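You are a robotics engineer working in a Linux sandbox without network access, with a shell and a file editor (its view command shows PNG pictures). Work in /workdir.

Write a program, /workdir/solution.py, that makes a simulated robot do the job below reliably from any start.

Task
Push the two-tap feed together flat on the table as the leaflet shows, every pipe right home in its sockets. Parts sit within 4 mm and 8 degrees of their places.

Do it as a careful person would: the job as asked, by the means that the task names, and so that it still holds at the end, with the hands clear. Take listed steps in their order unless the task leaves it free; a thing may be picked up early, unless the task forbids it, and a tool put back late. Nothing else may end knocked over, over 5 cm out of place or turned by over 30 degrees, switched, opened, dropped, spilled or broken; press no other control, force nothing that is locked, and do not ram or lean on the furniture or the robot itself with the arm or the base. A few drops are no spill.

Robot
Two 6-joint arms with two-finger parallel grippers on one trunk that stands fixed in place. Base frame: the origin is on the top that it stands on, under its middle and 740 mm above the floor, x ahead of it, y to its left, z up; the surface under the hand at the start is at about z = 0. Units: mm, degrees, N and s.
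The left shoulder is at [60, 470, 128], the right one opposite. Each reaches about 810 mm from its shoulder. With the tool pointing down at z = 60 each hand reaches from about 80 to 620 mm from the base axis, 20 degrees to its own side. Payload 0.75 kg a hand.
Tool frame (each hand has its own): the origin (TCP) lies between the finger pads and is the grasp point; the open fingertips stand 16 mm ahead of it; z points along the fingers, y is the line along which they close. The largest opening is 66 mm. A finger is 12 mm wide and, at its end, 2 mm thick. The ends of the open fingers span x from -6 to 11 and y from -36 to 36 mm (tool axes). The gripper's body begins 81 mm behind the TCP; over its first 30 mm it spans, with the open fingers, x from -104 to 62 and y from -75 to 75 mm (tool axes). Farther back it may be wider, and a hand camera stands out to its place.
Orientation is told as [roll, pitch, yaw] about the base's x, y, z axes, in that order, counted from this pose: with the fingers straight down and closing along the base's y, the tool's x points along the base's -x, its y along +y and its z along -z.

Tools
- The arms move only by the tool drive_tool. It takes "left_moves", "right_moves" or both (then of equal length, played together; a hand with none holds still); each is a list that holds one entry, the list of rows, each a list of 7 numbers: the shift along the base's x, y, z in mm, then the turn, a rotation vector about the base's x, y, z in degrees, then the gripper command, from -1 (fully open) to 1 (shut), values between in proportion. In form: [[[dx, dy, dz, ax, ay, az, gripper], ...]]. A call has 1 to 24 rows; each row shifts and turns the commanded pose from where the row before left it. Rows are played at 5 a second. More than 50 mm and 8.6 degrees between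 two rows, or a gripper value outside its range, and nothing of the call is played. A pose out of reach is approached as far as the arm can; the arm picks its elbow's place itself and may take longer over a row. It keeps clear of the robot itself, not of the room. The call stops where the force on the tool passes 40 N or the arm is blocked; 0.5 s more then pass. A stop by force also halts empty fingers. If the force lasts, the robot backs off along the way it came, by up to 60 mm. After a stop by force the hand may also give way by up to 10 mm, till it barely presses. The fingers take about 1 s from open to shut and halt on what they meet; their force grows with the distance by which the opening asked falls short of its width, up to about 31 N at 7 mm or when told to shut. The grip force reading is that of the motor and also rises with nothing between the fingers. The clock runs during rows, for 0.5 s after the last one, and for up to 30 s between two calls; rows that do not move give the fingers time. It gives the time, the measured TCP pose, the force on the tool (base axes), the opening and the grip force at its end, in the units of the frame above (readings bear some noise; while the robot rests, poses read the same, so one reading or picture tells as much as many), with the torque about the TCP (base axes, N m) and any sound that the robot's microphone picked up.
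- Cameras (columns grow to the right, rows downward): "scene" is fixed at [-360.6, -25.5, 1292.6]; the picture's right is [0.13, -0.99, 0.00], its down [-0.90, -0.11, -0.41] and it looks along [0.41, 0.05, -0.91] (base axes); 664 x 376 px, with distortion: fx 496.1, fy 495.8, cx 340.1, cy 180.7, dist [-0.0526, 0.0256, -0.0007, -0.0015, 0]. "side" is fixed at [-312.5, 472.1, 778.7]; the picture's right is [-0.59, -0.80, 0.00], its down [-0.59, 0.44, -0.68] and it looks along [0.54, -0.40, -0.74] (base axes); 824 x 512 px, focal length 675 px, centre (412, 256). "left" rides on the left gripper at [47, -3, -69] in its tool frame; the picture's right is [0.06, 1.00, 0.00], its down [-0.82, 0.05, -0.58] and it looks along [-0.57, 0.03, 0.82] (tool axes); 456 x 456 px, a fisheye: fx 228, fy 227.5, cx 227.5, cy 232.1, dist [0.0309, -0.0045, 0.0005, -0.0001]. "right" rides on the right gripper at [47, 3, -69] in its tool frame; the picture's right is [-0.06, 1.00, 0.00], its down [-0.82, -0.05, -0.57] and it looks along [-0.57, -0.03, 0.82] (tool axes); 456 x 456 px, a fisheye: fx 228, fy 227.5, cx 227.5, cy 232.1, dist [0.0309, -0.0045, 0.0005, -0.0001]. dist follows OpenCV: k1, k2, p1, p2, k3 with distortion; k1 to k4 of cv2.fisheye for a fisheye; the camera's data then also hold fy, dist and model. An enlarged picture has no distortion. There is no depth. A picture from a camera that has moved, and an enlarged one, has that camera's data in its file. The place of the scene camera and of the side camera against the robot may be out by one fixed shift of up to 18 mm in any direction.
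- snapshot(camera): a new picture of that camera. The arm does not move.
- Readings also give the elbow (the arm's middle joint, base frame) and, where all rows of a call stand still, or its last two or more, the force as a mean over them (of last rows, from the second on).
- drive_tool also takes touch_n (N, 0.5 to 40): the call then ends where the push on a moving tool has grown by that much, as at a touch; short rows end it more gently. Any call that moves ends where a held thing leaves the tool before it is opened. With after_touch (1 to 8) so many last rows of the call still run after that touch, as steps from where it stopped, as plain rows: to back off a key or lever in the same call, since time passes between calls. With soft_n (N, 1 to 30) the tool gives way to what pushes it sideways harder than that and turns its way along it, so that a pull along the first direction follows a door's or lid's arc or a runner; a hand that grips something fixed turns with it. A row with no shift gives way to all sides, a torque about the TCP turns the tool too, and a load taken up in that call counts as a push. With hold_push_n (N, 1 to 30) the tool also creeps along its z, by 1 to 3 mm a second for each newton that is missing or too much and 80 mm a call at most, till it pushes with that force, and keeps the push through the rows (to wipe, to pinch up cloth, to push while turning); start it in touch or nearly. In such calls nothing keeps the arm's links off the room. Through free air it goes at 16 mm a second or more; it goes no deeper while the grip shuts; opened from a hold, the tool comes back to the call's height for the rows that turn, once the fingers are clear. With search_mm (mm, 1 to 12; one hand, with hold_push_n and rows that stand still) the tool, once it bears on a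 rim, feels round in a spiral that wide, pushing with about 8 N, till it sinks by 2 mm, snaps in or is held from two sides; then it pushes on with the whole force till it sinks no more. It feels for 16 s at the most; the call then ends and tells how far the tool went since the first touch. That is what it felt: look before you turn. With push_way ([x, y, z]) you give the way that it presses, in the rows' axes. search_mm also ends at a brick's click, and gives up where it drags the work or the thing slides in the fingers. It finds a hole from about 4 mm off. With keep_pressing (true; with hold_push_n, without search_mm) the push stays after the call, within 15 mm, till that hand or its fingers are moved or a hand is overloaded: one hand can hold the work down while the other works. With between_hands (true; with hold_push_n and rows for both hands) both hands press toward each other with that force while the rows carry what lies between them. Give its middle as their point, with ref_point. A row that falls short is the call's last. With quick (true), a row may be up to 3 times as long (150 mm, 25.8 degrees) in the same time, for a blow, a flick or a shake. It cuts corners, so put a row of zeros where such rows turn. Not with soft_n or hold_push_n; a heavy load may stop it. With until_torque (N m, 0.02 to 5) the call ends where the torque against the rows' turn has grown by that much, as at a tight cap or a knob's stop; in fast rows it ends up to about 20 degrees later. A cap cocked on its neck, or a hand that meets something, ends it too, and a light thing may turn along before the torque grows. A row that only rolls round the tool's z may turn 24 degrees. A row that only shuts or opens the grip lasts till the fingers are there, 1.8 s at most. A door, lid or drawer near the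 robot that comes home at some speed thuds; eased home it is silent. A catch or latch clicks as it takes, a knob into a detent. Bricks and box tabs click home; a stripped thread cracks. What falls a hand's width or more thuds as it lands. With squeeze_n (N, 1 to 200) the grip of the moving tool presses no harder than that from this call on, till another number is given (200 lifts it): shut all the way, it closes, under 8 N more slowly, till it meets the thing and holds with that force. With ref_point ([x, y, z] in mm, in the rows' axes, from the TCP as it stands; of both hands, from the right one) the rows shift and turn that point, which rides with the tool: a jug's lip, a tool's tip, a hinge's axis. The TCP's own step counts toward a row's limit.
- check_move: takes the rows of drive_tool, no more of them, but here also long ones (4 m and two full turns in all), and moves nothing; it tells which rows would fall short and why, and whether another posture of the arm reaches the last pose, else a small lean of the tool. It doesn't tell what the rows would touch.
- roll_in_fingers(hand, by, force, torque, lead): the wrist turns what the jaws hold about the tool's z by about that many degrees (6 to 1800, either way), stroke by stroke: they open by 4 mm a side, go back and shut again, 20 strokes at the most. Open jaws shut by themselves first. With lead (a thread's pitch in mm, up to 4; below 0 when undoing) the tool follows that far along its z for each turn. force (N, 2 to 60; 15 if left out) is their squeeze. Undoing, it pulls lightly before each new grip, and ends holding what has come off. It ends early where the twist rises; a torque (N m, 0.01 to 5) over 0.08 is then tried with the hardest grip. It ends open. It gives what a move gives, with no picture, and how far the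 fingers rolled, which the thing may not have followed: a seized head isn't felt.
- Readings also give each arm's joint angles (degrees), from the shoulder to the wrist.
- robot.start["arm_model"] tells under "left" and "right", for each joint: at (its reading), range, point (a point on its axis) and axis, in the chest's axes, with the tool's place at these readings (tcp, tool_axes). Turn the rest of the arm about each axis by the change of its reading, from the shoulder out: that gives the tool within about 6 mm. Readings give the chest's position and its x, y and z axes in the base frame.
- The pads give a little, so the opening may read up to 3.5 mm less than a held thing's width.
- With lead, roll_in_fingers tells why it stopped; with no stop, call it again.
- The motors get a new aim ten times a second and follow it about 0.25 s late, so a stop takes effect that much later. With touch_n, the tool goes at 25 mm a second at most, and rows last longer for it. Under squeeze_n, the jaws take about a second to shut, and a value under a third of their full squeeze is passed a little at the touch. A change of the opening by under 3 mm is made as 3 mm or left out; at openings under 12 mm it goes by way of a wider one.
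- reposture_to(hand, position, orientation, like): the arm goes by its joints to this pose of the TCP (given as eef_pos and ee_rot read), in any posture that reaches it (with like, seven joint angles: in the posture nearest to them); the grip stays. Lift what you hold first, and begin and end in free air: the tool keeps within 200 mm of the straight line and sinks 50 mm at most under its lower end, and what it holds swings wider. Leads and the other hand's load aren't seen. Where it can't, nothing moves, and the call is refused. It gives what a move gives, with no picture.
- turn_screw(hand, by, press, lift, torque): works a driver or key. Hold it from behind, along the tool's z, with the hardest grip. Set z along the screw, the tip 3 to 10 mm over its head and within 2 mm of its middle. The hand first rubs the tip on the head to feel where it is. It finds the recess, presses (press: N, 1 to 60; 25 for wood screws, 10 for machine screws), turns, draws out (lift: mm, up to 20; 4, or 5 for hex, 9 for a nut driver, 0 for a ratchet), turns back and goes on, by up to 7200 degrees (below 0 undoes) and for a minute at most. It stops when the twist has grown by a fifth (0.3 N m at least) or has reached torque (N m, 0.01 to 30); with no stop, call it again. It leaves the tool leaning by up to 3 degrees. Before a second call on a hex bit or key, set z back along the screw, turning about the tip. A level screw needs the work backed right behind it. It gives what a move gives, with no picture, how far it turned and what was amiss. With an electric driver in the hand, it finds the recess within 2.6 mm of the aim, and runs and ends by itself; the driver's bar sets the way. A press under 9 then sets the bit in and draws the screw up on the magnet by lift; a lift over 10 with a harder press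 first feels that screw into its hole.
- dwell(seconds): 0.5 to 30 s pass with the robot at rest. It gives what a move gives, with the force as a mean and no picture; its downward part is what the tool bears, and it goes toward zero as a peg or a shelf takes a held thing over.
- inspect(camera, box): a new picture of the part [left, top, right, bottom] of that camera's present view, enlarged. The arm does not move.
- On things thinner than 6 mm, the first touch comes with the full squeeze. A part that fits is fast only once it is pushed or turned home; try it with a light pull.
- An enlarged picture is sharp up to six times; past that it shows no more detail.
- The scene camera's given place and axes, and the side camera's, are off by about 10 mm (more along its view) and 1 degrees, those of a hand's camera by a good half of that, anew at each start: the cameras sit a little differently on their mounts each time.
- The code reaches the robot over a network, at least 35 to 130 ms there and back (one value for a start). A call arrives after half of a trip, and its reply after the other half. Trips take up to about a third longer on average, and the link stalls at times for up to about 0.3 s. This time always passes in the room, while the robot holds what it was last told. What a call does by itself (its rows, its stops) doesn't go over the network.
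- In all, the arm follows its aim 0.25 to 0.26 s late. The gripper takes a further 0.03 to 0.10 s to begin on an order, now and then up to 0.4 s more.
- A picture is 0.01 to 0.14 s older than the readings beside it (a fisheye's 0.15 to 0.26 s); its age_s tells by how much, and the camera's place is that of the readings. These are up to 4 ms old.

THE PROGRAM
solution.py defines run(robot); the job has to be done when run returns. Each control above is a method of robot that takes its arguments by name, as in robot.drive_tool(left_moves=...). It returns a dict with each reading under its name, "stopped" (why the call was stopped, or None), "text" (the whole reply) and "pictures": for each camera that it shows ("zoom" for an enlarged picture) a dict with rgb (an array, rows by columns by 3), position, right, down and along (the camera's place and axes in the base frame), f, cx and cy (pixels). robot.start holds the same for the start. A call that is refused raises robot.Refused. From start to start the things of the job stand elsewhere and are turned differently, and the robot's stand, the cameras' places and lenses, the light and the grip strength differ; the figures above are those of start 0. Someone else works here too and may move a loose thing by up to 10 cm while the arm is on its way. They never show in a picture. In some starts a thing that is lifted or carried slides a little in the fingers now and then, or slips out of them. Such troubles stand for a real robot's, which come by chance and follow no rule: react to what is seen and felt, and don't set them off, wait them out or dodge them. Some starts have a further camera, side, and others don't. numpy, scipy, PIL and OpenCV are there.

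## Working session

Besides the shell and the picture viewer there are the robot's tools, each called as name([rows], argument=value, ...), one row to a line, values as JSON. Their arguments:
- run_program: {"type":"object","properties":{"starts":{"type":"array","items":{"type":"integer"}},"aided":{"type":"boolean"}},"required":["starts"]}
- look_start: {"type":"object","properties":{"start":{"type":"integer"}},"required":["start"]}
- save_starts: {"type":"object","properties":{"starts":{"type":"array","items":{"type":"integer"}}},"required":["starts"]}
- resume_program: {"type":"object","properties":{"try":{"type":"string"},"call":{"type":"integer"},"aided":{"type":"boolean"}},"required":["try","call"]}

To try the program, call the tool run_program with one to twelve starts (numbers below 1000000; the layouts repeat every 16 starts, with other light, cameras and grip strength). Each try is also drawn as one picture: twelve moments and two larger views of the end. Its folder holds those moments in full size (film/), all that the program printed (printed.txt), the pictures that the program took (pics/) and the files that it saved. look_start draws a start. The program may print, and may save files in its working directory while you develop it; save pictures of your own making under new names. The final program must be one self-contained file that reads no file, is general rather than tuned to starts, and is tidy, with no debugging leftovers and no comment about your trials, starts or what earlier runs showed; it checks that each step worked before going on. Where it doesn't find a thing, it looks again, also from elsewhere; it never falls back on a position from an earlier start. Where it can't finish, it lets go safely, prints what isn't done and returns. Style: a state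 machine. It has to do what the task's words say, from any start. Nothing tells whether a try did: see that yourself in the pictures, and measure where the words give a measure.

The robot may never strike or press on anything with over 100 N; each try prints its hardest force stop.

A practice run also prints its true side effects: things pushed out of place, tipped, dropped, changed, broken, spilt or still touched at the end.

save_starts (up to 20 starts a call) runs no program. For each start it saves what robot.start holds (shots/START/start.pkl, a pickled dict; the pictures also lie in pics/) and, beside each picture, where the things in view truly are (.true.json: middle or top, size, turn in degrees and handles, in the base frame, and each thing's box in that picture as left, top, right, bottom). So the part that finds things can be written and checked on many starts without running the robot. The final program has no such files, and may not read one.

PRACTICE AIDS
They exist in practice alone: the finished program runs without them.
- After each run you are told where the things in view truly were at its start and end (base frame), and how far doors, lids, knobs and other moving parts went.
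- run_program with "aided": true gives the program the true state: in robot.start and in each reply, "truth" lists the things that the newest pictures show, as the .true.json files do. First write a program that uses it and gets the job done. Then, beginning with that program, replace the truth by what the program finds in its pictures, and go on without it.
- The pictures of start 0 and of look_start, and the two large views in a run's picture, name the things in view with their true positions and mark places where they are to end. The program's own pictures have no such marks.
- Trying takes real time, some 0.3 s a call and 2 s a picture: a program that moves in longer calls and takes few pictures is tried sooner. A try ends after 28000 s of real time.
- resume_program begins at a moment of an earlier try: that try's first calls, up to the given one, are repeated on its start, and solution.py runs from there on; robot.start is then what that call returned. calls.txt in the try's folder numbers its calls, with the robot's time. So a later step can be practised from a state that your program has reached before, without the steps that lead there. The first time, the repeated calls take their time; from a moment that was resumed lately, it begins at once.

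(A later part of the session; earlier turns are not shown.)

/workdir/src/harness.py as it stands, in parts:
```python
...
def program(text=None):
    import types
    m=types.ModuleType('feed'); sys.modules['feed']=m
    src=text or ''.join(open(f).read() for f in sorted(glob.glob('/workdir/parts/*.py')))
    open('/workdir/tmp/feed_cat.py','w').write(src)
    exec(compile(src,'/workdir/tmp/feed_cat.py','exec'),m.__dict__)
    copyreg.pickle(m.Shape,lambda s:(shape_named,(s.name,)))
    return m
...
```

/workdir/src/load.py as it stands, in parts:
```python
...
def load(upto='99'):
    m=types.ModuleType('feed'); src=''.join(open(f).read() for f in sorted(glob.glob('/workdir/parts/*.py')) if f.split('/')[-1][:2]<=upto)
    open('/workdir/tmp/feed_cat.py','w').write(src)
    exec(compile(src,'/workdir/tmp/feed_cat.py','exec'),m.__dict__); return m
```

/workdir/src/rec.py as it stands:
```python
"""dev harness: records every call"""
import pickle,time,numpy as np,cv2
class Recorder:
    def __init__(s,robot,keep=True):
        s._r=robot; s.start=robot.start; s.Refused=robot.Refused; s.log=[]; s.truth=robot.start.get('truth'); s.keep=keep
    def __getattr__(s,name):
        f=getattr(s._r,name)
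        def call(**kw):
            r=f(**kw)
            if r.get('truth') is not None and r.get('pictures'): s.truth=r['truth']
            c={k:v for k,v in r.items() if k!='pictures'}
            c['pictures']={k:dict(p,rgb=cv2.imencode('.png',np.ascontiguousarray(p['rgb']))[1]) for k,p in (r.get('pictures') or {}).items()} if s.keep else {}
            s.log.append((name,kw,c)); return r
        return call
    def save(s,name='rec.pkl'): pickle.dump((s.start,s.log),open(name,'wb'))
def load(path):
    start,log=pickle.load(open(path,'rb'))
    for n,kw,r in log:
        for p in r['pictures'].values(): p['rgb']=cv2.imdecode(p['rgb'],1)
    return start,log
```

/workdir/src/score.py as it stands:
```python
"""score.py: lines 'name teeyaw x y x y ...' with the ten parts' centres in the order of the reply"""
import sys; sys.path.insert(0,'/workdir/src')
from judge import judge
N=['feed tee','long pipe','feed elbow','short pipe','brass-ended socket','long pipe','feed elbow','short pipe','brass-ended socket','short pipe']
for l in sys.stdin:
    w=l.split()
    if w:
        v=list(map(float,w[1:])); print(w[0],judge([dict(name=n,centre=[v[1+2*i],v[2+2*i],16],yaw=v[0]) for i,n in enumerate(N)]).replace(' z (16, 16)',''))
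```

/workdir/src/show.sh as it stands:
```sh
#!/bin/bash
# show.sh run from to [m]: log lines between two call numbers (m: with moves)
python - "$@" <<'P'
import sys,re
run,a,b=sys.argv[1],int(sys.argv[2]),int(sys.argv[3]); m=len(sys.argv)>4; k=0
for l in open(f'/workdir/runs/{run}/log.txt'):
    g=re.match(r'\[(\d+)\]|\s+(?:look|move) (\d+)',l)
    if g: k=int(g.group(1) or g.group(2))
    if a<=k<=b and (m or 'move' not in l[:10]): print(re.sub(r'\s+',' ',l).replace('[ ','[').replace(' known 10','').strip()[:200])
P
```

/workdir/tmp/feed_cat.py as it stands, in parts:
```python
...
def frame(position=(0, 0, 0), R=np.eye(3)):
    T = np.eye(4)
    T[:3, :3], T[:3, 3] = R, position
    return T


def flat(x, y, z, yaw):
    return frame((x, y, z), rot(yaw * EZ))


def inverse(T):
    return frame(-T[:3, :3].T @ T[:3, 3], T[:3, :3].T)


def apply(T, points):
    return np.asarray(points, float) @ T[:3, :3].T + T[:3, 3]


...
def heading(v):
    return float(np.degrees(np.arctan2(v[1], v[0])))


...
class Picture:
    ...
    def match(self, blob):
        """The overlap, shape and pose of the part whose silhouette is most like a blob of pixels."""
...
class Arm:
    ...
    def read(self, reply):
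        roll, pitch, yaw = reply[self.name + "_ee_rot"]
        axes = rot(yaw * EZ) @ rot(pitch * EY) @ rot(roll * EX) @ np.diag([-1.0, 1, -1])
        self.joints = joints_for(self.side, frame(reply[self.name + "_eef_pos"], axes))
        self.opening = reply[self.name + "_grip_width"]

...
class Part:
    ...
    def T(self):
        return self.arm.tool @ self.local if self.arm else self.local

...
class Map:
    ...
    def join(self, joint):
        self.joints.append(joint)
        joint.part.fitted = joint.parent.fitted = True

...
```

run_program(starts=[6000,6001,6002,6003,6004,6005,6006,6007,6008,6009,6010,6011])

```text
start 6000: the program ran to its end; ended at 1132 s after 681 calls; force stops 0; side effects: none; picture: runs/050_start6000/film.png
truly, at the start (base frame, mm): feed tee middle [64.0, 223.0, 16.0], turned -48.0 degrees; long pipe middle [350.0, 149.0, 13.0], turned -107.0 degrees; feed elbow middle [363.0, 329.0, 16.0], turned -63.0 degrees; short pipe middle [262.0, -229.0, 13.0], turned -74.0 degrees; brass-ended socket middle [248.0, -142.0, 16.0], turned -98.0 degrees; long pipe middle [233.0, 259.0, 13.0], turned -115.0 degrees; feed elbow middle [299.0, 60.0, 16.0], turned 11.0 degrees; short pipe middle [363.0, -237.0, 13.0], turned -126.0 degrees; brass-ended socket middle [107.0, -290.0, 16.0], turned -109.0 degrees; short pipe middle [164.0, -86.0, 13.0], turned -172.0 degrees; two-tap feed leaflet middle [535.0, 71.0, 133.0], turned -91.0 degrees; folding rule middle [538.0, 420.0, 17.0], turned -78.0 degrees
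truly, at the end (base frame, mm): feed tee middle [207.0, 9.0, 16.0], turned -86.0 degrees; long pipe middle [196.0, -60.0, 16.0], turned -175.0 degrees; feed elbow middle [169.0, 127.0, 16.0], turned -176.0 degrees; short pipe middle [246.0, 11.0, 16.0], turned -86.0 degrees; brass-ended socket middle [95.0, 137.0, 16.0], turned 94.0 degrees; long pipe middle [187.0, 76.0, 16.0], turned 3.0 degrees; feed elbow middle [185.0, -114.0, 16.0], turned 95.0 degrees; short pipe middle [149.0, -132.0, 16.0], turned 93.0 degrees; brass-ended socket middle [114.0, -134.0, 16.0], turned 94.0 degrees; short pipe middle [130.0, 140.0, 16.0], turned 95.0 degrees; folding rule middle [538.0, 420.0, 17.0], turned -78.0 degrees; duct tape middle [538.0, -550.0, 24.0], turned -90.0 degrees; two-tap feed leaflet middle [535.0, 71.0, 133.0], turned -91.0 degrees
The feed is together.

start 6001: the program ran to its end; ended at 1243 s after 761 calls; force stops 0; side effects: none; picture: runs/050_start6001/film.png
truly, at the start (base frame, mm): feed tee middle [159.0, 35.0, 16.0], turned 117.0 degrees; long pipe middle [121.0, -206.0, 13.0], turned 109.0 degrees; feed elbow middle [131.0, -328.0, 16.0], turned -133.0 degrees; short pipe middle [21.0, 207.0, 13.0], turned 58.0 degrees; brass-ended socket middle [115.0, 140.0, 16.0], turned 110.0 degrees; long pipe middle [4.0, -323.0, 13.0], turned 112.0 degrees; feed elbow middle [60.0, -102.0, 16.0], turned 175.0 degrees; short pipe middle [113.0, 318.0, 13.0], turned 71.0 degrees; brass-ended socket middle [239.0, 246.0, 16.0], turned 101.0 degrees; short pipe middle [240.0, 112.0, 13.0], turned 24.0 degrees
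truly, at the end (base frame, mm): feed tee middle [198.0, 19.0, 16.0], turned -85.0 degrees; long pipe middle [177.0, 85.0, 16.0], turned -176.0 degrees; feed elbow middle [179.0, -104.0, 16.0], turned 96.0 degrees; short pipe middle [238.0, 22.0, 16.0], turned 95.0 degrees; brass-ended socket middle [83.0, 145.0, 16.0], turned 96.0 degrees; long pipe middle [189.0, -51.0, 16.0], turned 6.0 degrees; feed elbow middle [157.0, 137.0, 16.0], turned -175.0 degrees; short pipe middle [118.0, 148.0, 16.0], turned -84.0 degrees; brass-ended socket middle [106.0, -128.0, 16.0], turned 96.0 degrees; short pipe middle [142.0, -124.0, 16.0], turned 21.0 degrees
Setback: a move was cut short: right hand out of reach, approached as far as the arm can
The feed is together.

start 6002: the program ran to its end; ended at 1231 s after 736 calls; force stops 0; side effects: none; picture: runs/050_start6002/film.png
truly, at the start (base frame, mm): feed tee middle [109.0, 107.0, 16.0], turned 10.0 degrees; long pipe middle [243.0, 225.0, 13.0], turned -101.0 degrees; feed elbow middle [84.0, 199.0, 16.0], turned -171.0 degrees; short pipe middle [251.0, -153.0, 13.0], turned -98.0 degrees; brass-ended socket middle [153.0, -162.0, 16.0], turned -63.0 degrees; long pipe middle [271.0, 318.0, 13.0], turned -125.0 degrees; feed elbow middle [295.0, 121.0, 16.0], turned -144.0 degrees; short pipe middle [355.0, -244.0, 13.0], turned -117.0 degrees; brass-ended socket middle [91.0, -305.0, 16.0], turned -63.0 degrees; short pipe middle [42.0, -102.0, 13.0], turned -120.0 degrees; two-tap feed leaflet middle [524.0, -83.0, 133.0], turned -95.0 degrees
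truly, at the end (base frame, mm): feed tee middle [159.0, -2.0, 16.0], turned -92.0 degrees; long pipe middle [142.0, -71.0, 16.0], turned 179.0 degrees; feed elbow middle [132.0, 120.0, 16.0], turned 179.0 degrees; short pipe middle [95.0, 136.0, 16.0], turned -91.0 degrees; brass-ended socket middle [60.0, 137.0, 16.0], turned 89.0 degrees; long pipe middle [146.0, 67.0, 16.0], turned -2.0 degrees; feed elbow middle [126.0, -123.0, 16.0], turned 89.0 degrees; short pipe middle [88.0, -137.0, 16.0], turned -93.0 degrees; brass-ended socket middle [53.0, -136.0, 16.0], turned 89.0 degrees; short pipe middle [198.0, -3.0, 16.0], turned 178.0 degrees; folding rule middle [538.0, 470.0, 17.0], turned -78.0 degrees; duct tape middle [538.0, -500.0, 24.0], turned -90.0 degrees; two-tap feed leaflet middle [524.0, -83.0, 133.0], turned -95.0 degrees
Setback: the fingers did not get down to the tee
The feed is together.

start 6003: the program ran to its end; ended at 1291 s after 744 calls; force stops 0; side effects: none; picture: runs/050_start6003/film.png
truly, at the start (base frame, mm): feed tee middle [250.0, -61.0, 16.0], turned 123.0 degrees; long pipe middle [231.0, 161.0, 13.0], turned -88.0 degrees; feed elbow middle [99.0, 310.0, 16.0], turned -152.0 degrees; short pipe middle [139.0, -323.0, 13.0], turned -65.0 degrees; brass-ended socket middle [106.0, -183.0, 16.0], turned -74.0 degrees; long pipe middle [245.0, 103.0, 13.0], turned -74.0 degrees; feed elbow middle [50.0, 170.0, 16.0], turned 53.0 degrees; short pipe middle [299.0, -287.0, 13.0], turned -121.0 degrees; brass-ended socket middle [204.0, -212.0, 16.0], turned -130.0 degrees; short pipe middle [8.0, -145.0, 13.0], turned 174.0 degrees; two-tap feed leaflet middle [521.0, 66.0, 133.0], turned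 -91.0 degrees; folding rule middle [538.0, 420.0, 17.0], turned -78.0 degrees
truly, at the end (base frame, mm): feed tee middle [173.0, 3.0, 16.0], turned -94.0 degrees; long pipe middle [161.0, 72.0, 16.0], turned 177.0 degrees; feed elbow middle [134.0, -115.0, 16.0], turned 87.0 degrees; short pipe middle [95.0, -128.0, 16.0], turned 86.0 degrees; brass-ended socket middle [59.0, -126.0, 16.0], turned 87.0 degrees; long pipe middle [153.0, -64.0, 16.0], turned -4.0 degrees; feed elbow middle [148.0, 125.0, 16.0], turned 178.0 degrees; short pipe middle [212.0, 1.0, 16.0], turned -93.0 degrees; brass-ended socket middle [75.0, 143.0, 16.0], turned 87.0 degrees; short pipe middle [111.0, 142.0, 16.0], turned -171.0 degrees; folding rule middle [538.0, 420.0, 17.0], turned -78.0 degrees; duct tape middle [538.0, -550.0, 24.0], turned -90.0 degrees; two-tap feed leaflet middle [521.0, 66.0, 133.0], turned -91.0 degrees
The feed is together.

start 6004: the program ran to its end; ended at 1350 s after 824 calls; force stops 0; side effects: none; picture: runs/050_start6004/film.png
truly, at the start (base frame, mm): feed tee middle [184.0, -274.0, 16.0], turned 163.0 degrees; long pipe middle [-12.0, -131.0, 13.0], turned 107.0 degrees; feed elbow middle [105.0, 89.0, 16.0], turned -17.0 degrees; short pipe middle [31.0, 183.0, 13.0], turned 115.0 degrees; brass-ended socket middle [169.0, 171.0, 16.0], turned 89.0 degrees; long pipe middle [42.0, -214.0, 13.0], turned 118.0 degrees; feed elbow middle [149.0, -24.0, 16.0], turned 145.0 degrees; short pipe middle [-122.0, 256.0, 13.0], turned 62.0 degrees; brass-ended socket middle [133.0, 260.0, 16.0], turned 89.0 degrees; short pipe middle [266.0, 192.0, 13.0], turned 54.0 degrees
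truly, at the end (base frame, mm): feed tee middle [193.0, 4.0, 16.0], turned -91.0 degrees; long pipe middle [179.0, 73.0, 16.0], turned 178.0 degrees; feed elbow middle [165.0, 127.0, 16.0], turned 179.0 degrees; short pipe middle [124.0, -131.0, 16.0], turned 88.0 degrees; brass-ended socket middle [92.0, 142.0, 16.0], turned 89.0 degrees; long pipe middle [177.0, -64.0, 16.0], turned 0.0 degrees; feed elbow middle [162.0, -117.0, 16.0], turned 89.0 degrees; short pipe middle [127.0, 142.0, 16.0], turned -90.0 degrees; brass-ended socket middle [88.0, -130.0, 16.0], turned 89.0 degrees; short pipe middle [232.0, 4.0, 16.0], turned 179.0 degrees
The feed is together.

start 6005: the program ran to its end; ended at 1411 s after 780 calls; force stops 0; side effects: none; picture: runs/050_start6005/film.png
truly, at the start (base frame, mm): feed tee middle [280.0, -263.0, 16.0], turned -104.0 degrees; long pipe middle [115.0, -279.0, 13.0], turned 83.0 degrees; feed elbow middle [231.0, -140.0, 16.0], turned -119.0 degrees; short pipe middle [167.0, 46.0, 13.0], turned 122.0 degrees; brass-ended socket middle [160.0, 117.0, 16.0], turned 86.0 degrees; long pipe middle [-8.0, -291.0, 13.0], turned 91.0 degrees; feed elbow middle [80.0, -195.0, 16.0], turned 146.0 degrees; short pipe middle [-39.0, 224.0, 13.0], turned 100.0 degrees; brass-ended socket middle [180.0, 225.0, 16.0], turned 121.0 degrees; short pipe middle [306.0, 141.0, 13.0], turned 23.0 degrees
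truly, at the end (base frame, mm): feed tee middle [232.0, -2.0, 16.0], turned -91.0 degrees; long pipe middle [218.0, 66.0, 16.0], turned 178.0 degrees; feed elbow middle [200.0, -123.0, 16.0], turned 89.0 degrees; short pipe middle [271.0, -3.0, 16.0], turned 89.0 degrees; brass-ended socket middle [127.0, -137.0, 16.0], turned 89.0 degrees; long pipe middle [216.0, -71.0, 16.0], turned -180.0 degrees; feed elbow middle [205.0, 119.0, 16.0], turned 179.0 degrees; short pipe middle [162.0, -138.0, 16.0], turned 88.0 degrees; brass-ended socket middle [132.0, 136.0, 16.0], turned 89.0 degrees; short pipe middle [167.0, 135.0, 16.0], turned 105.0 degrees
Setback: a move was cut short: right hand out of reach, approached as far as the arm can
The feed is together.

start 6006: the program ran to its end; ended at 1290 s after 750 calls; force stops 0; side effects: none; picture: runs/050_start6006/film.png
truly, at the start (base frame, mm): feed tee middle [296.0, 55.0, 16.0], turned -78.0 degrees; long pipe middle [185.0, 73.0, 13.0], turned -117.0 degrees; feed elbow middle [118.0, 283.0, 16.0], turned 96.0 degrees; short pipe middle [279.0, -147.0, 13.0], turned -80.0 degrees; brass-ended socket middle [263.0, -202.0, 16.0], turned -102.0 degrees; long pipe middle [363.0, 181.0, 13.0], turned -84.0 degrees; feed elbow middle [25.0, 111.0, 16.0], turned -154.0 degrees; short pipe middle [189.0, -347.0, 13.0], turned -69.0 degrees; brass-ended socket middle [118.0, -218.0, 16.0], turned -84.0 degrees; short pipe middle [142.0, -107.0, 13.0], turned -161.0 degrees; two-tap feed leaflet middle [503.0, -101.0, 133.0], turned -80.0 degrees; folding rule middle [538.0, 420.0, 17.0], turned -78.0 degrees
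truly, at the end (base frame, mm): feed tee middle [180.0, -2.0, 16.0], turned -91.0 degrees; long pipe middle [167.0, 68.0, 16.0], turned -2.0 degrees; feed elbow middle [153.0, 121.0, 16.0], turned 179.0 degrees; short pipe middle [220.0, -3.0, 16.0], turned 89.0 degrees; brass-ended socket middle [80.0, 137.0, 16.0], turned 89.0 degrees; long pipe middle [164.0, -70.0, 16.0], turned 180.0 degrees; feed elbow middle [148.0, -122.0, 16.0], turned 89.0 degrees; short pipe middle [110.0, -137.0, 16.0], turned 88.0 degrees; brass-ended socket middle [75.0, -136.0, 16.0], turned 89.0 degrees; short pipe middle [116.0, 137.0, 16.0], turned -54.0 degrees; folding rule middle [538.0, 420.0, 17.0], turned -78.0 degrees; two-tap feed leaflet middle [503.0, -101.0, 133.0], turned -80.0 degrees; duct tape middle [538.0, -550.0, 24.0], turned -90.0 degrees
The feed is together.

start 6007: the program ran to its end; ended at 1279 s after 737 calls; force stops 0; side effects: none; picture: runs/050_start6007/film.png
truly, at the start (base frame, mm): feed tee middle [177.0, -2.0, 16.0], turned -70.0 degrees; long pipe middle [227.0, 259.0, 13.0], turned -76.0 degrees; feed elbow middle [32.0, 118.0, 16.0], turned -36.0 degrees; short pipe middle [166.0, -219.0, 13.0], turned -65.0 degrees; brass-ended socket middle [231.0, -116.0, 16.0], turned -90.0 degrees; long pipe middle [295.0, 365.0, 13.0], turned -119.0 degrees; feed elbow middle [114.0, 322.0, 16.0], turned 56.0 degrees; short pipe middle [323.0, -108.0, 13.0], turned -122.0 degrees; brass-ended socket middle [109.0, -121.0, 16.0], turned -65.0 degrees; short pipe middle [91.0, -34.0, 13.0], turned -157.0 degrees; two-tap feed leaflet middle [522.0, -82.0, 133.0], turned -84.0 degrees
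truly, at the end (base frame, mm): feed tee middle [185.0, -23.0, 16.0], turned -90.0 degrees; long pipe middle [170.0, -91.0, 16.0], turned 1.0 degrees; feed elbow middle [155.0, -144.0, 16.0], turned 91.0 degrees; short pipe middle [118.0, -160.0, 16.0], turned 91.0 degrees; brass-ended socket middle [80.0, 114.0, 16.0], turned 89.0 degrees; long pipe middle [170.0, 46.0, 16.0], turned 0.0 degrees; feed elbow middle [154.0, 98.0, 16.0], turned -180.0 degrees; short pipe middle [116.0, 114.0, 16.0], turned -90.0 degrees; brass-ended socket middle [82.0, -160.0, 16.0], turned 90.0 degrees; short pipe middle [225.0, -23.0, 16.0], turned 180.0 degrees; duct tape middle [538.0, -450.0, 24.0], turned -90.0 degrees; folding rule middle [538.0, 520.0, 17.0], turned -78.0 degrees; two-tap feed leaflet middle [522.0, -82.0, 133.0], turned -84.0 degrees
The feed is together.

start 6008: the program ran to its end; ended at 1253 s after 711 calls; force stops 0; side effects: none; picture: runs/050_start6008/film.png
truly, at the start (base frame, mm): feed tee middle [131.0, -14.0, 16.0], turned 142.0 degrees; long pipe middle [11.0, -218.0, 13.0], turned 83.0 degrees; feed elbow middle [148.0, -207.0, 16.0], turned -45.0 degrees; short pipe middle [-85.0, 117.0, 13.0], turned 109.0 degrees; brass-ended socket middle [10.0, 115.0, 16.0], turned 51.0 degrees; long pipe middle [46.0, -304.0, 13.0], turned 95.0 degrees; feed elbow middle [253.0, -285.0, 16.0], turned 169.0 degrees; short pipe middle [12.0, 325.0, 13.0], turned 103.0 degrees; brass-ended socket middle [147.0, 145.0, 16.0], turned 84.0 degrees; short pipe middle [227.0, 104.0, 13.0], turned 62.0 degrees
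truly, at the end (base frame, mm): feed tee middle [161.0, -7.0, 16.0], turned -86.0 degrees; long pipe middle [142.0, 60.0, 16.0], turned -177.0 degrees; feed elbow middle [124.0, 112.0, 16.0], turned -178.0 degrees; short pipe middle [200.0, -5.0, 16.0], turned 93.0 degrees; brass-ended socket middle [63.0, -149.0, 16.0], turned 93.0 degrees; long pipe middle [150.0, -76.0, 16.0], turned -176.0 degrees; feed elbow middle [138.0, -131.0, 16.0], turned 93.0 degrees; short pipe middle [86.0, 125.0, 16.0], turned 93.0 degrees; brass-ended socket middle [51.0, 123.0, 16.0], turned 93.0 degrees; short pipe middle [101.0, -148.0, 16.0], turned -169.0 degrees
The feed is together.

start 6009: the program ran to its end; ended at 1360 s after 771 calls; force stops 0; side effects: none; picture: runs/050_start6009/film.png
truly, at the start (base frame, mm): feed tee middle [346.0, 1.0, 16.0], turned -58.0 degrees; long pipe middle [277.0, 143.0, 13.0], turned -74.0 degrees; feed elbow middle [28.0, 268.0, 16.0], turned 7.0 degrees; short pipe middle [154.0, -254.0, 13.0], turned -98.0 degrees; brass-ended socket middle [3.0, -122.0, 16.0], turned -55.0 degrees; long pipe middle [266.0, 222.0, 13.0], turned -76.0 degrees; feed elbow middle [218.0, 7.0, 16.0], turned -154.0 degrees; short pipe middle [338.0, -209.0, 13.0], turned -71.0 degrees; brass-ended socket middle [63.0, -317.0, 16.0], turned -94.0 degrees; short pipe middle [122.0, -151.0, 13.0], turned -167.0 degrees; two-tap feed leaflet middle [530.0, -1.0, 133.0], turned -90.0 degrees; duct tape middle [538.0, -550.0, 24.0], turned -90.0 degrees
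truly, at the end (base frame, mm): feed tee middle [184.0, 6.0, 16.0], turned -89.0 degrees; long pipe middle [170.0, -63.0, 16.0], turned -179.0 degrees; feed elbow middle [150.0, 126.0, 16.0], turned -179.0 degrees; short pipe middle [118.0, -132.0, 16.0], turned 90.0 degrees; brass-ended socket middle [77.0, 140.0, 16.0], turned 91.0 degrees; long pipe middle [166.0, 73.0, 16.0], turned -179.0 degrees; feed elbow middle [155.0, -116.0, 16.0], turned 90.0 degrees; short pipe middle [112.0, 141.0, 16.0], turned -89.0 degrees; brass-ended socket middle [82.0, -132.0, 16.0], turned 91.0 degrees; short pipe middle [223.0, 7.0, 16.0], turned 152.0 degrees; folding rule middle [538.0, 420.0, 17.0], turned -78.0 degrees; duct tape middle [538.0, -550.0, 24.0], turned -90.0 degrees
The feed is together.

start 6010: the program ran to its end; ended at 1462 s after 816 calls; force stops 0; side effects: none; picture: runs/050_start6010/film.png
truly, at the start (base frame, mm): feed tee middle [328.0, 19.0, 16.0], turned -178.0 degrees; long pipe middle [298.0, 251.0, 13.0], turned -113.0 degrees; feed elbow middle [238.0, 151.0, 16.0], turned -45.0 degrees; short pipe middle [265.0, -148.0, 13.0], turned -77.0 degrees; brass-ended socket middle [121.0, -33.0, 16.0], turned -110.0 degrees; long pipe middle [168.0, 341.0, 13.0], turned -90.0 degrees; feed elbow middle [62.0, 140.0, 16.0], turned 16.0 degrees; short pipe middle [174.0, -137.0, 13.0], turned -89.0 degrees; brass-ended socket middle [167.0, -224.0, 16.0], turned -80.0 degrees; short pipe middle [50.0, -170.0, 13.0], turned -179.0 degrees; two-tap feed leaflet middle [515.0, 164.0, 133.0], turned -84.0 degrees; folding rule middle [538.0, 520.0, 17.0], turned -78.0 degrees
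truly, at the end (base frame, mm): feed tee middle [161.0, 6.0, 16.0], turned -89.0 degrees; long pipe middle [146.0, -62.0, 16.0], turned -179.0 degrees; feed elbow middle [132.0, -115.0, 16.0], turned 91.0 degrees; short pipe middle [92.0, 142.0, 16.0], turned -88.0 degrees; brass-ended socket middle [57.0, 140.0, 16.0], turned 93.0 degrees; long pipe middle [145.0, 74.0, 16.0], turned 0.0 degrees; feed elbow middle [130.0, 127.0, 16.0], turned -179.0 degrees; short pipe middle [94.0, -131.0, 16.0], turned -90.0 degrees; brass-ended socket middle [59.0, -131.0, 16.0], turned 91.0 degrees; short pipe middle [201.0, 7.0, 16.0], turned -179.0 degrees; two-tap feed leaflet middle [515.0, 164.0, 133.0], turned -84.0 degrees; duct tape middle [538.0, -450.0, 24.0], turned -90.0 degrees; folding rule middle [538.0, 520.0, 17.0], turned -78.0 degrees
Setback: the joint of the right elbow is not clearly seen
The feed is together.

start 6011: the program ran to its end; ended at 1215 s after 726 calls; force stops 0; side effects: none; picture: runs/050_start6011/film.png
truly, at the start (base frame, mm): feed tee middle [258.0, -97.0, 16.0], turned -165.0 degrees; long pipe middle [304.0, 65.0, 13.0], turned -70.0 degrees; feed elbow middle [118.0, 185.0, 16.0], turned 72.0 degrees; short pipe middle [335.0, -178.0, 13.0], turned -73.0 degrees; brass-ended socket middle [217.0, -184.0, 16.0], turned -106.0 degrees; long pipe middle [227.0, 133.0, 13.0], turned -87.0 degrees; feed elbow middle [151.0, 54.0, 16.0], turned -168.0 degrees; short pipe middle [242.0, -361.0, 13.0], turned -77.0 degrees; brass-ended socket middle [85.0, -228.0, 16.0], turned -98.0 degrees; short pipe middle [4.0, -121.0, 13.0], turned 178.0 degrees; two-tap feed leaflet middle [514.0, -25.0, 133.0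], turned -84.0 degrees
truly, at the end (base frame, mm): feed tee middle [190.0, 0.0, 16.0], turned -88.0 degrees; long pipe middle [177.0, -69.0, 16.0], turned 2.0 degrees; feed elbow middle [154.0, 120.0, 16.0], turned -177.0 degrees; short pipe middle [230.0, 2.0, 16.0], turned 92.0 degrees; brass-ended socket middle [80.0, 130.0, 16.0], turned 94.0 degrees; long pipe middle [172.0, 68.0, 16.0], turned -177.0 degrees; feed elbow middle [164.0, -122.0, 16.0], turned 92.0 degrees; short pipe middle [127.0, -139.0, 16.0], turned 92.0 degrees; brass-ended socket middle [92.0, -140.0, 16.0], turned 92.0 degrees; short pipe middle [116.0, 133.0, 16.0], turned 12.0 degrees; folding rule middle [538.0, 420.0, 17.0], turned -78.0 degrees; duct tape middle [538.0, -550.0, 24.0], turned -90.0 degrees; two-tap feed leaflet middle [514.0, -25.0, 133.0], turned -84.0 degrees
The feed is together.
```

```bash
cd /workdir && export OMP_NUM_THREADS=1 && python src/score.py <<'E' | tee tmp/score_050.txt
6000 -86 207 9 196 -60 169 127 246 11 95 137 187 76 185 -114 149 -132 114 -134 130 140
6001 -85 198 19 177 85 179 -104 238 22 83 145 189 -51 157 137 118 148 106 -128 142 -124
6002 -92 159 -2 142 -71 132 120 95 136 60 137 146 67 126 -123 88 -137 53 -136 198 -3
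6003 -94 173 3 161 72 134 -115 95 -128 59 -126 153 -64 148 125 212 1 75 143 111 142
6004 -91 193 4 179 73 165 127 124 -131 92 142 177 -64 162 -117 127 142 88 -130 232 4
6005 -91 232 -2 218 66 200 -123 271 -3 127 -137 216 -71 205 119 162 -138 132 136 167 135
6006 -91 180 -2 167 68 153 121 220 -3 80 137 164 -70 148 -122 110 -137 75 -136 116 137
6007 -90 185 -23 170 -91 155 -144 118 -160 80 114 170 46 154 98 116 114 82 -160 225 -23
6008 -86 161 -7 142 60 124 112 200 -5 63 -149 150 -76 138 -131 86 125 51 123 101 -148
6009 -89 184 6 170 -63 150 126 118 -132 77 140 166 73 155 -116 112 141 82 -132 223 7
6010 -89 161 6 146 -62 132 -115 92 142 57 140 145 74 130 127 94 -131 59 -131 201 7
6011 -88 190 0 177 -69 154 120 230 2 80 130 172 68 164 -122 127 -139 92 -140 116 133
E
```

```text
6000 TRUE tee-frame max 1.3 best-fit max 0.8 | lp(-0.2,0.2) lp(0.1,-0.3) el(0.1,1.3) el(0.7,0.5) sp(-0.1,0.8) sp(0.6,0.8) sp(0.7,0.1) so(0.5,1.2) so(0.2,1.3)
6001 TRUE tee-frame max 2.5 best-fit max 2.0 | lp(0.4,0.3) lp(0.9,0.4) el(-0.6,0.4) el(0.4,1.4) sp(0.5,0.0) sp(1.6,0.2) sp(0.5,1.2) so(0.5,0.4) so(2.4,-0.5)
6002 TRUE tee-frame max 3.2 best-fit max 1.3 | lp(-0.5,0.1) lp(1.6,0.9) el(-0.5,-0.2) el(1.6,2.2) sp(0.3,-0.3) sp(1.4,2.3) sp(-0.4,0.1) so(0.5,0.2) so(1.6,2.7)
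6003 TRUE tee-frame max 4.7 best-fit max 2.0 | lp(0.0,-1.3) lp(0.2,0.2) el(0.5,-2.4) el(-0.1,0.3) sp(1.7,-3.0) sp(0.1,-0.2) sp(-0.7,0.1) so(3.2,-3.5) so(0.6,-0.7)
6004 TRUE tee-frame max 2.4 best-fit max 1.7 | lp(-0.7,0.3) lp(0.3,0.7) el(-2.0,0.9) el(1.0,2.1) sp(-0.8,0.1) sp(0.2,1.9) sp(-0.7,0.1) so(-0.2,0.6) so(-0.2,1.4)
6005 TRUE tee-frame max 1.9 best-fit max 1.0 | lp(0.3,0.3) lp(1.3,0.7) el(-0.0,1.9) el(1.0,1.1) sp(0.2,1.1) sp(1.2,0.9) sp(0.3,0.1) so(-0.2,1.6) so(0.8,1.4)
6006 TRUE tee-frame max 2.8 best-fit max 1.4 | lp(-1.8,1.3) lp(0.3,0.7) el(-2.0,1.9) el(0.0,1.1) sp(-1.9,2.1) sp(0.2,0.9) sp(0.3,1.1) so(-1.2,1.6) so(-0.2,1.4)
6007 TRUE tee-frame max 1.8 best-fit max 1.4 | lp(-1.0,0.5) lp(0.0,0.5) el(-0.5,0.0) el(0.5,1.0) sp(-1.0,-0.5) sp(1.0,1.5) sp(0.0,1.1) so(-1.0,-1.0) so(1.0,1.0)
6008 TRUE tee-frame max 3.9 best-fit max 1.9 | lp(-0.2,1.2) lp(0.1,-0.3) el(-0.8,2.4) el(1.6,-0.6) sp(-0.9,2.9) sp(0.5,-1.2) sp(0.7,0.1) so(-1.4,3.3) so(-1.2,-3.7)
6009 TRUE tee-frame max 1.5 best-fit max 0.9 | lp(0.7,-1.3) lp(0.7,0.3) el(-0.1,-0.9) el(1.0,-0.1) sp(-0.2,-1.1) sp(0.8,0.1) sp(-0.3,0.1) so(0.2,-0.6) so(0.2,-0.4)
6010 TRUE tee-frame max 2.4 best-fit max 1.3 | lp(-0.3,0.7) lp(-0.3,-0.7) el(-1.0,2.1) el(-0.0,-0.1) sp(-1.2,1.9) sp(-0.2,-0.9) sp(-0.3,1.1) so(0.2,2.4) so(-0.8,-0.4)
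6011 TRUE tee-frame max 2.6 best-fit max 1.5 | lp(-0.6,-0.1) lp(0.5,0.1) el(-0.7,-0.8) el(0.5,0.8) sp(0.5,-0.8) sp(0.7,0.7) sp(-0.6,1.1) so(2.2,-1.4) so(0.5,1.2)
```

View /workdir/runs/050_start6003/film.png

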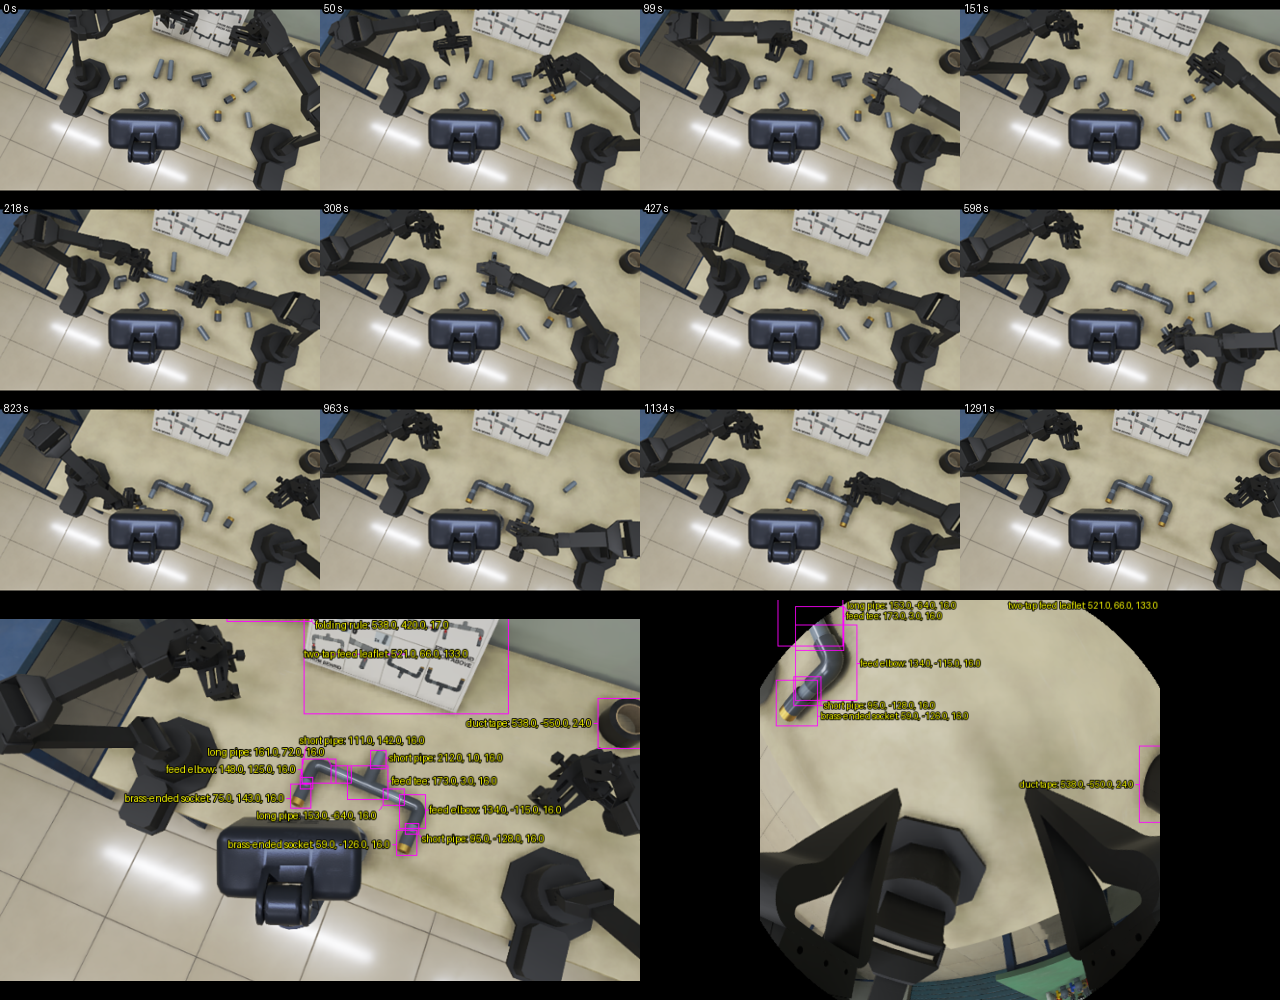

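```bash
cd /workdir && export OMP_NUM_THREADS=1 && cat > tmp/nud.py <<'E'
import sys,re,glob,numpy as np
for f in sorted(sum([glob.glob(f'runs/{p}*/log.txt') for p in sys.argv[1:]],[])):
    L=open(f).read().split('\n'); out=[]
    for i,l in enumerate(L):
        if re.match(r'\[\d+\] (NUDGE|FINISH)',l):
            v=re.findall(r' (le|re|ls|rs|bp) (-?[\d.]+)\((-?[\d.]+),(-?[\d.]+),(-?[\d.]+)\)',l)
            if len(v)<5: continue
            m=max(np.hypot(float(x[2]),float(x[3])) for x in v); s=max(float(x[1]) for x in v)
            who=l.split()[2:4]; out.append('%.1f/%.1f%s'%(m,s,' '+('T' if who[0]=='tee' else who[0][0]+who[1][0]) if 'NUDGE' in l else ''))
    print(f.split('/')[1],' > '.join(out))
E
python tmp/nud.py 031 038 046; bash src/show.sh 046_start7018 730 900 | grep -v DECIDE | cut -c1-190 | head -50
```

```text
031_start1013 4.6/2.3 ls > 3.9/1.9 ls > 3.7/2.0 re > 2.9/1.1 rs > 2.3/1.1
031_start2002 
031_start29 5.9/5.1 le > 5.3/4.9 ls > 2.5/1.6 rs > 1.9/1.5
031_start30 
031_start3008 2.9/2.1 ls > 2.8/2.0 ls > 3.1/1.9 re > 3.9/2.8 re > 5.7/5.1 re > 5.2/2.6 rs > 3.0/2.9 re > 3.4/1.7 rs > 2.5/1.8
031_start31 5.9/4.1 le > 3.8/3.5 ls > 4.2/1.1 rs > 2.5/1.2
038_start5200 4.2/4.0 le > 2.7/1.9 ls > 1.8/1.8
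038_start5201 5.1/4.5 re > 4.9/2.8 re > 6.0/3.8 rs > 2.4/1.6
038_start5202 5.8/4.1 re > 5.6/4.4 rs > 5.0/3.4 ls > 1.5/1.1
038_start5203 3.2/2.1 rs > 2.0/2.0 re > 3.0/1.8 rs > 1.6/1.6
038_start5204 2.7/2.7 re > 4.8/1.0 T > 2.5/1.9 le > 2.8/1.5 ls > 1.4/1.2
038_start5205 2.1/1.9 re > 3.0/0.8 rs > 1.3/0.9
038_start5206 3.5/2.3 le > 1.7/0.8
038_start5207 4.5/3.9 re > 6.0/4.1 rs > 3.7/2.4 ls > 2.1/2.0
046_start5208 3.8/3.0 ls > 3.5/1.5 rs > 1.4/1.4
046_start5212 9.4/5.1 ls > 6.8/2.8 rs > 3.3/2.1 re > 4.0/4.2 rs > 2.1/0.8
046_start7018 3.6/2.2 rs > 2.5/1.4 re > 4.1/4.0 re > 3.2/1.1 rs > 2.0/1.3
046_start7023 6.2/4.6 ls > 2.6/1.9 rs > 2.3/1.8
046_start7049 4.4/4.4 re > 5.8/4.1 rs > 1.9/1.7
046_start7094 9.4/6.2 rs > 5.0/2.8 ls > 4.7/3.2 le > 2.2/1.0
look 730 l seen 43/0.93 err [-0.3 -4.1 -0.4]
look 734 r seen 23/0.92 err [-0.3 -4.1 -0.3]
look 736 r seen 50/0.98 err [-0.2 -4.1 -0.3]
[736] NUDGE right socket short pipe left (1308s) tee [152.7 -10.9] -88.1 le 1.3(-1.3,1.2,-0.6) re 2.2(2.2,1.6,0.6) ls -0.2(-2.1,1.4,-0.6) rs -0.3(3.1,1.9,0.5) bp 0.9(0.1,0.9,0.0)
look 740 r seen 56/0.65 err [-1.7 -2.3 0. ]
look 744 r seen 40/0.69 err [-1.4 -2.2 -0. ]
look 746 r seen 43/0.74 err [-2.5 -2. 0. ]
look 748 r seen 43/0.74 err [-2. -1.4 -0.1]
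[750] INSPECT right socket socket right (1334s)
look 755 l seen 0/0.00 err [-1.9 -2. -0. ]
look 757 l seen 0/0.00 err [-1.8 -1.9 -0. ]
look 760 r seen 71/0.93 err [-1.9 -2.6 -0. ]
look 762 r seen 0/0.00 err [-1.6 -2.5 -0. ]
[762] NUDGE right elbow socket right (1350s) tee [152.8 -10.7] -88.0 le 0.8(-0.8,1.5,-0.7) re 1.4(1.4,1.1,-0.1) ls -0.1(-1.9,1.7,-0.6) rs 1.1(0.7,-0.0,-0.4) bp 0.8(0.1,0.8,0.1)
look 764 r seen 56/0.71 err [-0.4 -3.1 -0. ]
look 770 r seen 13/0.57 err [-1.1 -2.5 0.1]
look 772 r seen 7/0.33 err [-1.2 -2.8 0.3]
look 774 r seen 11/0.55 err [-1.3 -2.7 0.2]
[777] INSPECT right elbow elbow right (1390s)
look 780 l seen 0/0.00 err [0.9 0.6 0. ]
look 782 l seen 0/0.00 err [0.5 0.6 0. ]
look 785 r seen 60/0.62 err [-0.1 -1.5 -0. ]
look 787 r seen 51/0.85 err [0. -1.6 0. ]
[787] NUDGE right elbow elbow right (1400s) tee [153.3 -8.6] -88.5 le 0.0(-0.0,0.3,-0.2) re 4.0(4.0,-1.0,-0.2) ls -0.1(-0.3,0.4,-0.2) rs -0.1(3.7,-0.8,-0.1) bp 0.8(0.1,0.8,0.0)
look 789 r seen 60/0.77 err [-0.1 -1.6 0. ]
look 794 r seen 9/0.39 err [0. -1.2 0. ]
look 796 r seen 18/0.56 err [-0.2 -1.7 0.3]
look 798 r seen 11/0.55 err [-0.1 -2.1 0.3]
[800] INSPECT right elbow elbow right (1430s)
look 803 l seen 0/0.00 err [1.1 -1.5 0. ]
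look 805 l seen 0/0.00 err [0.7 -1.6 0. ]
look 808 r seen 65/0.68 err [0.4 -1.5 -0. ]
look 810 r seen 49/0.82 err [1. -1.6 0. ]
[810] NUDGE right socket elbow right (1440s) tee [153.1 -7.5] -88.8 le -0.0(0.0,-0.4,0.2) re 1.1(1.1,0.2,0.5) ls -0.2(0.7,-0.2,0.5) rs 0.3(3.2,-0.1,1.6) bp 1.1(0.1,1.1,-0.1)
look 814 r seen 59/0.69 err [-0.5 -0.3 -0. ]
look 818 r seen 39/0.68 err [-1. -0.2 -0.3]
look 820 r seen 41/0.72 err [-1.1 -0.9 -0.3]
[822] INSPECT right socket socket right (1458s)
look 827 l seen 0/0.00 err [-1. -1.2 -0. ]
look 829 l seen 0/0.00 err [-1. -1.1 -0. ]
look 832 r seen 71/0.93 err [-1.1 -1.9 -0. ]
look 834 r seen 0/0.00 err [-0.9 -1.8 -0. ]
[834] FINISH right socket socket right (1472s) tee [153.2 -7.4] -89.1 le 0.1(-0.1,-0.4,0.3) re 1.3(1.3,0.3,0.3) ls -0.3(0.5,-0.1,0.5) rs 0.4(2.0,-0.1,0.5) bp 1.2(0.1,1.2,-0.1)
[834] RECOVER right socket socket right (1472s)
The feed is together.
END 1474s calls 837 setbacks 0 nudges 4 tee [153.2 -7.4] -89.1 le 0.1(-0.1,-0.4,0.3) re 1.3(1.3,0.3,0.3) ls -0.3(0.5,-0.1,0.5) rs 0.4(2.0,-0.1,0.5) bp 1.2(0.1,1.2,-0.1)
TRUE tee-frame max 1.8 best-fit max 1.2 z (16.0, 16.0) | lp(-0.3,-0.3) lp(0.7,0.3) el(-0.1,-0.9) el(1.0,0.9) sp(0.8,-1.2) sp(1.8,0.1) sp(-0.3,0.1) so(1.2,-0.7) so(1.2,0.6)
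```

```bash
cd /workdir && export OMP_NUM_THREADS=1 && cat > tmp/acc.py <<'E'
import sys,pickle,gzip,glob; sys.path[:0]=['src','tmp']
import harness,numpy as np
F=harness.program(); np.set_printoptions(precision=2,suppress=True,linewidth=200)
out=[]
for d in sorted(sum([glob.glob(f'runs/{p}*') for p in sys.argv[1:]],[])):
    try: start,log=pickle.load(open(d+'/rec.pkl','rb')); pts=pickle.load(gzip.open(d+'/points.pkl'))
    except Exception: continue
    for i,(k,n,b) in enumerate(pts):
        if n in('nudge','finish') and pts[i-1][1]=='inspect':
            j=pickle.loads(b); things=[]
            for name,kw,r in log[pts[i-1][0]:k]:
                if name=='snapshot': things+=r.get('truth') or []
            def near(part,name): 
                c=[t for t in things if t['name']==name]; return min(c,key=lambda t:np.hypot(*(np.array(t['centre'][:2])-part.T[:2,3]))) if c else None
            tee=j.steps[0].part; tt=near(tee,'feed tee')
            if not tt: continue
            To=F.flat(*tt['centre'][:2],16,tt['yaw'])@F.frame((0,-15.5,0)); Mo=F.flat(*tee.T[:2,3],16,F.heading(tee.T[:3,0])); row=[]
            for s in j.steps[7:9]:
                t=near(s.part,'brass-ended socket'); row+=list((F.apply(F.inverse(Mo),s.part.T[:3,3])-F.apply(F.inverse(To),t['centre']))[:2])
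            if max(map(abs,row))<10: out.append(row)
R=np.array(out); print(len(R),'mean',R.mean(0),'sd',R.std(0),'max',np.abs(R).max(0)); print('expected from rounding alone: x 0.66, y 0.80')
E
python tmp/acc.py 046; python tmp/acc.py 024 022 046
```

```text
23 mean [ 0.07 -1.21  0.34 -0.73] sd [0.61 0.79 0.58 0.76] max [1.4  2.69 1.29 1.88]
expected from rounding alone: x 0.66, y 0.80
65 mean [-0.2  -1.25  0.42 -0.64] sd [0.75 0.99 0.68 0.89] max [2.14 4.21 1.84 2.24]
expected from rounding alone: x 0.66, y 0.80
```

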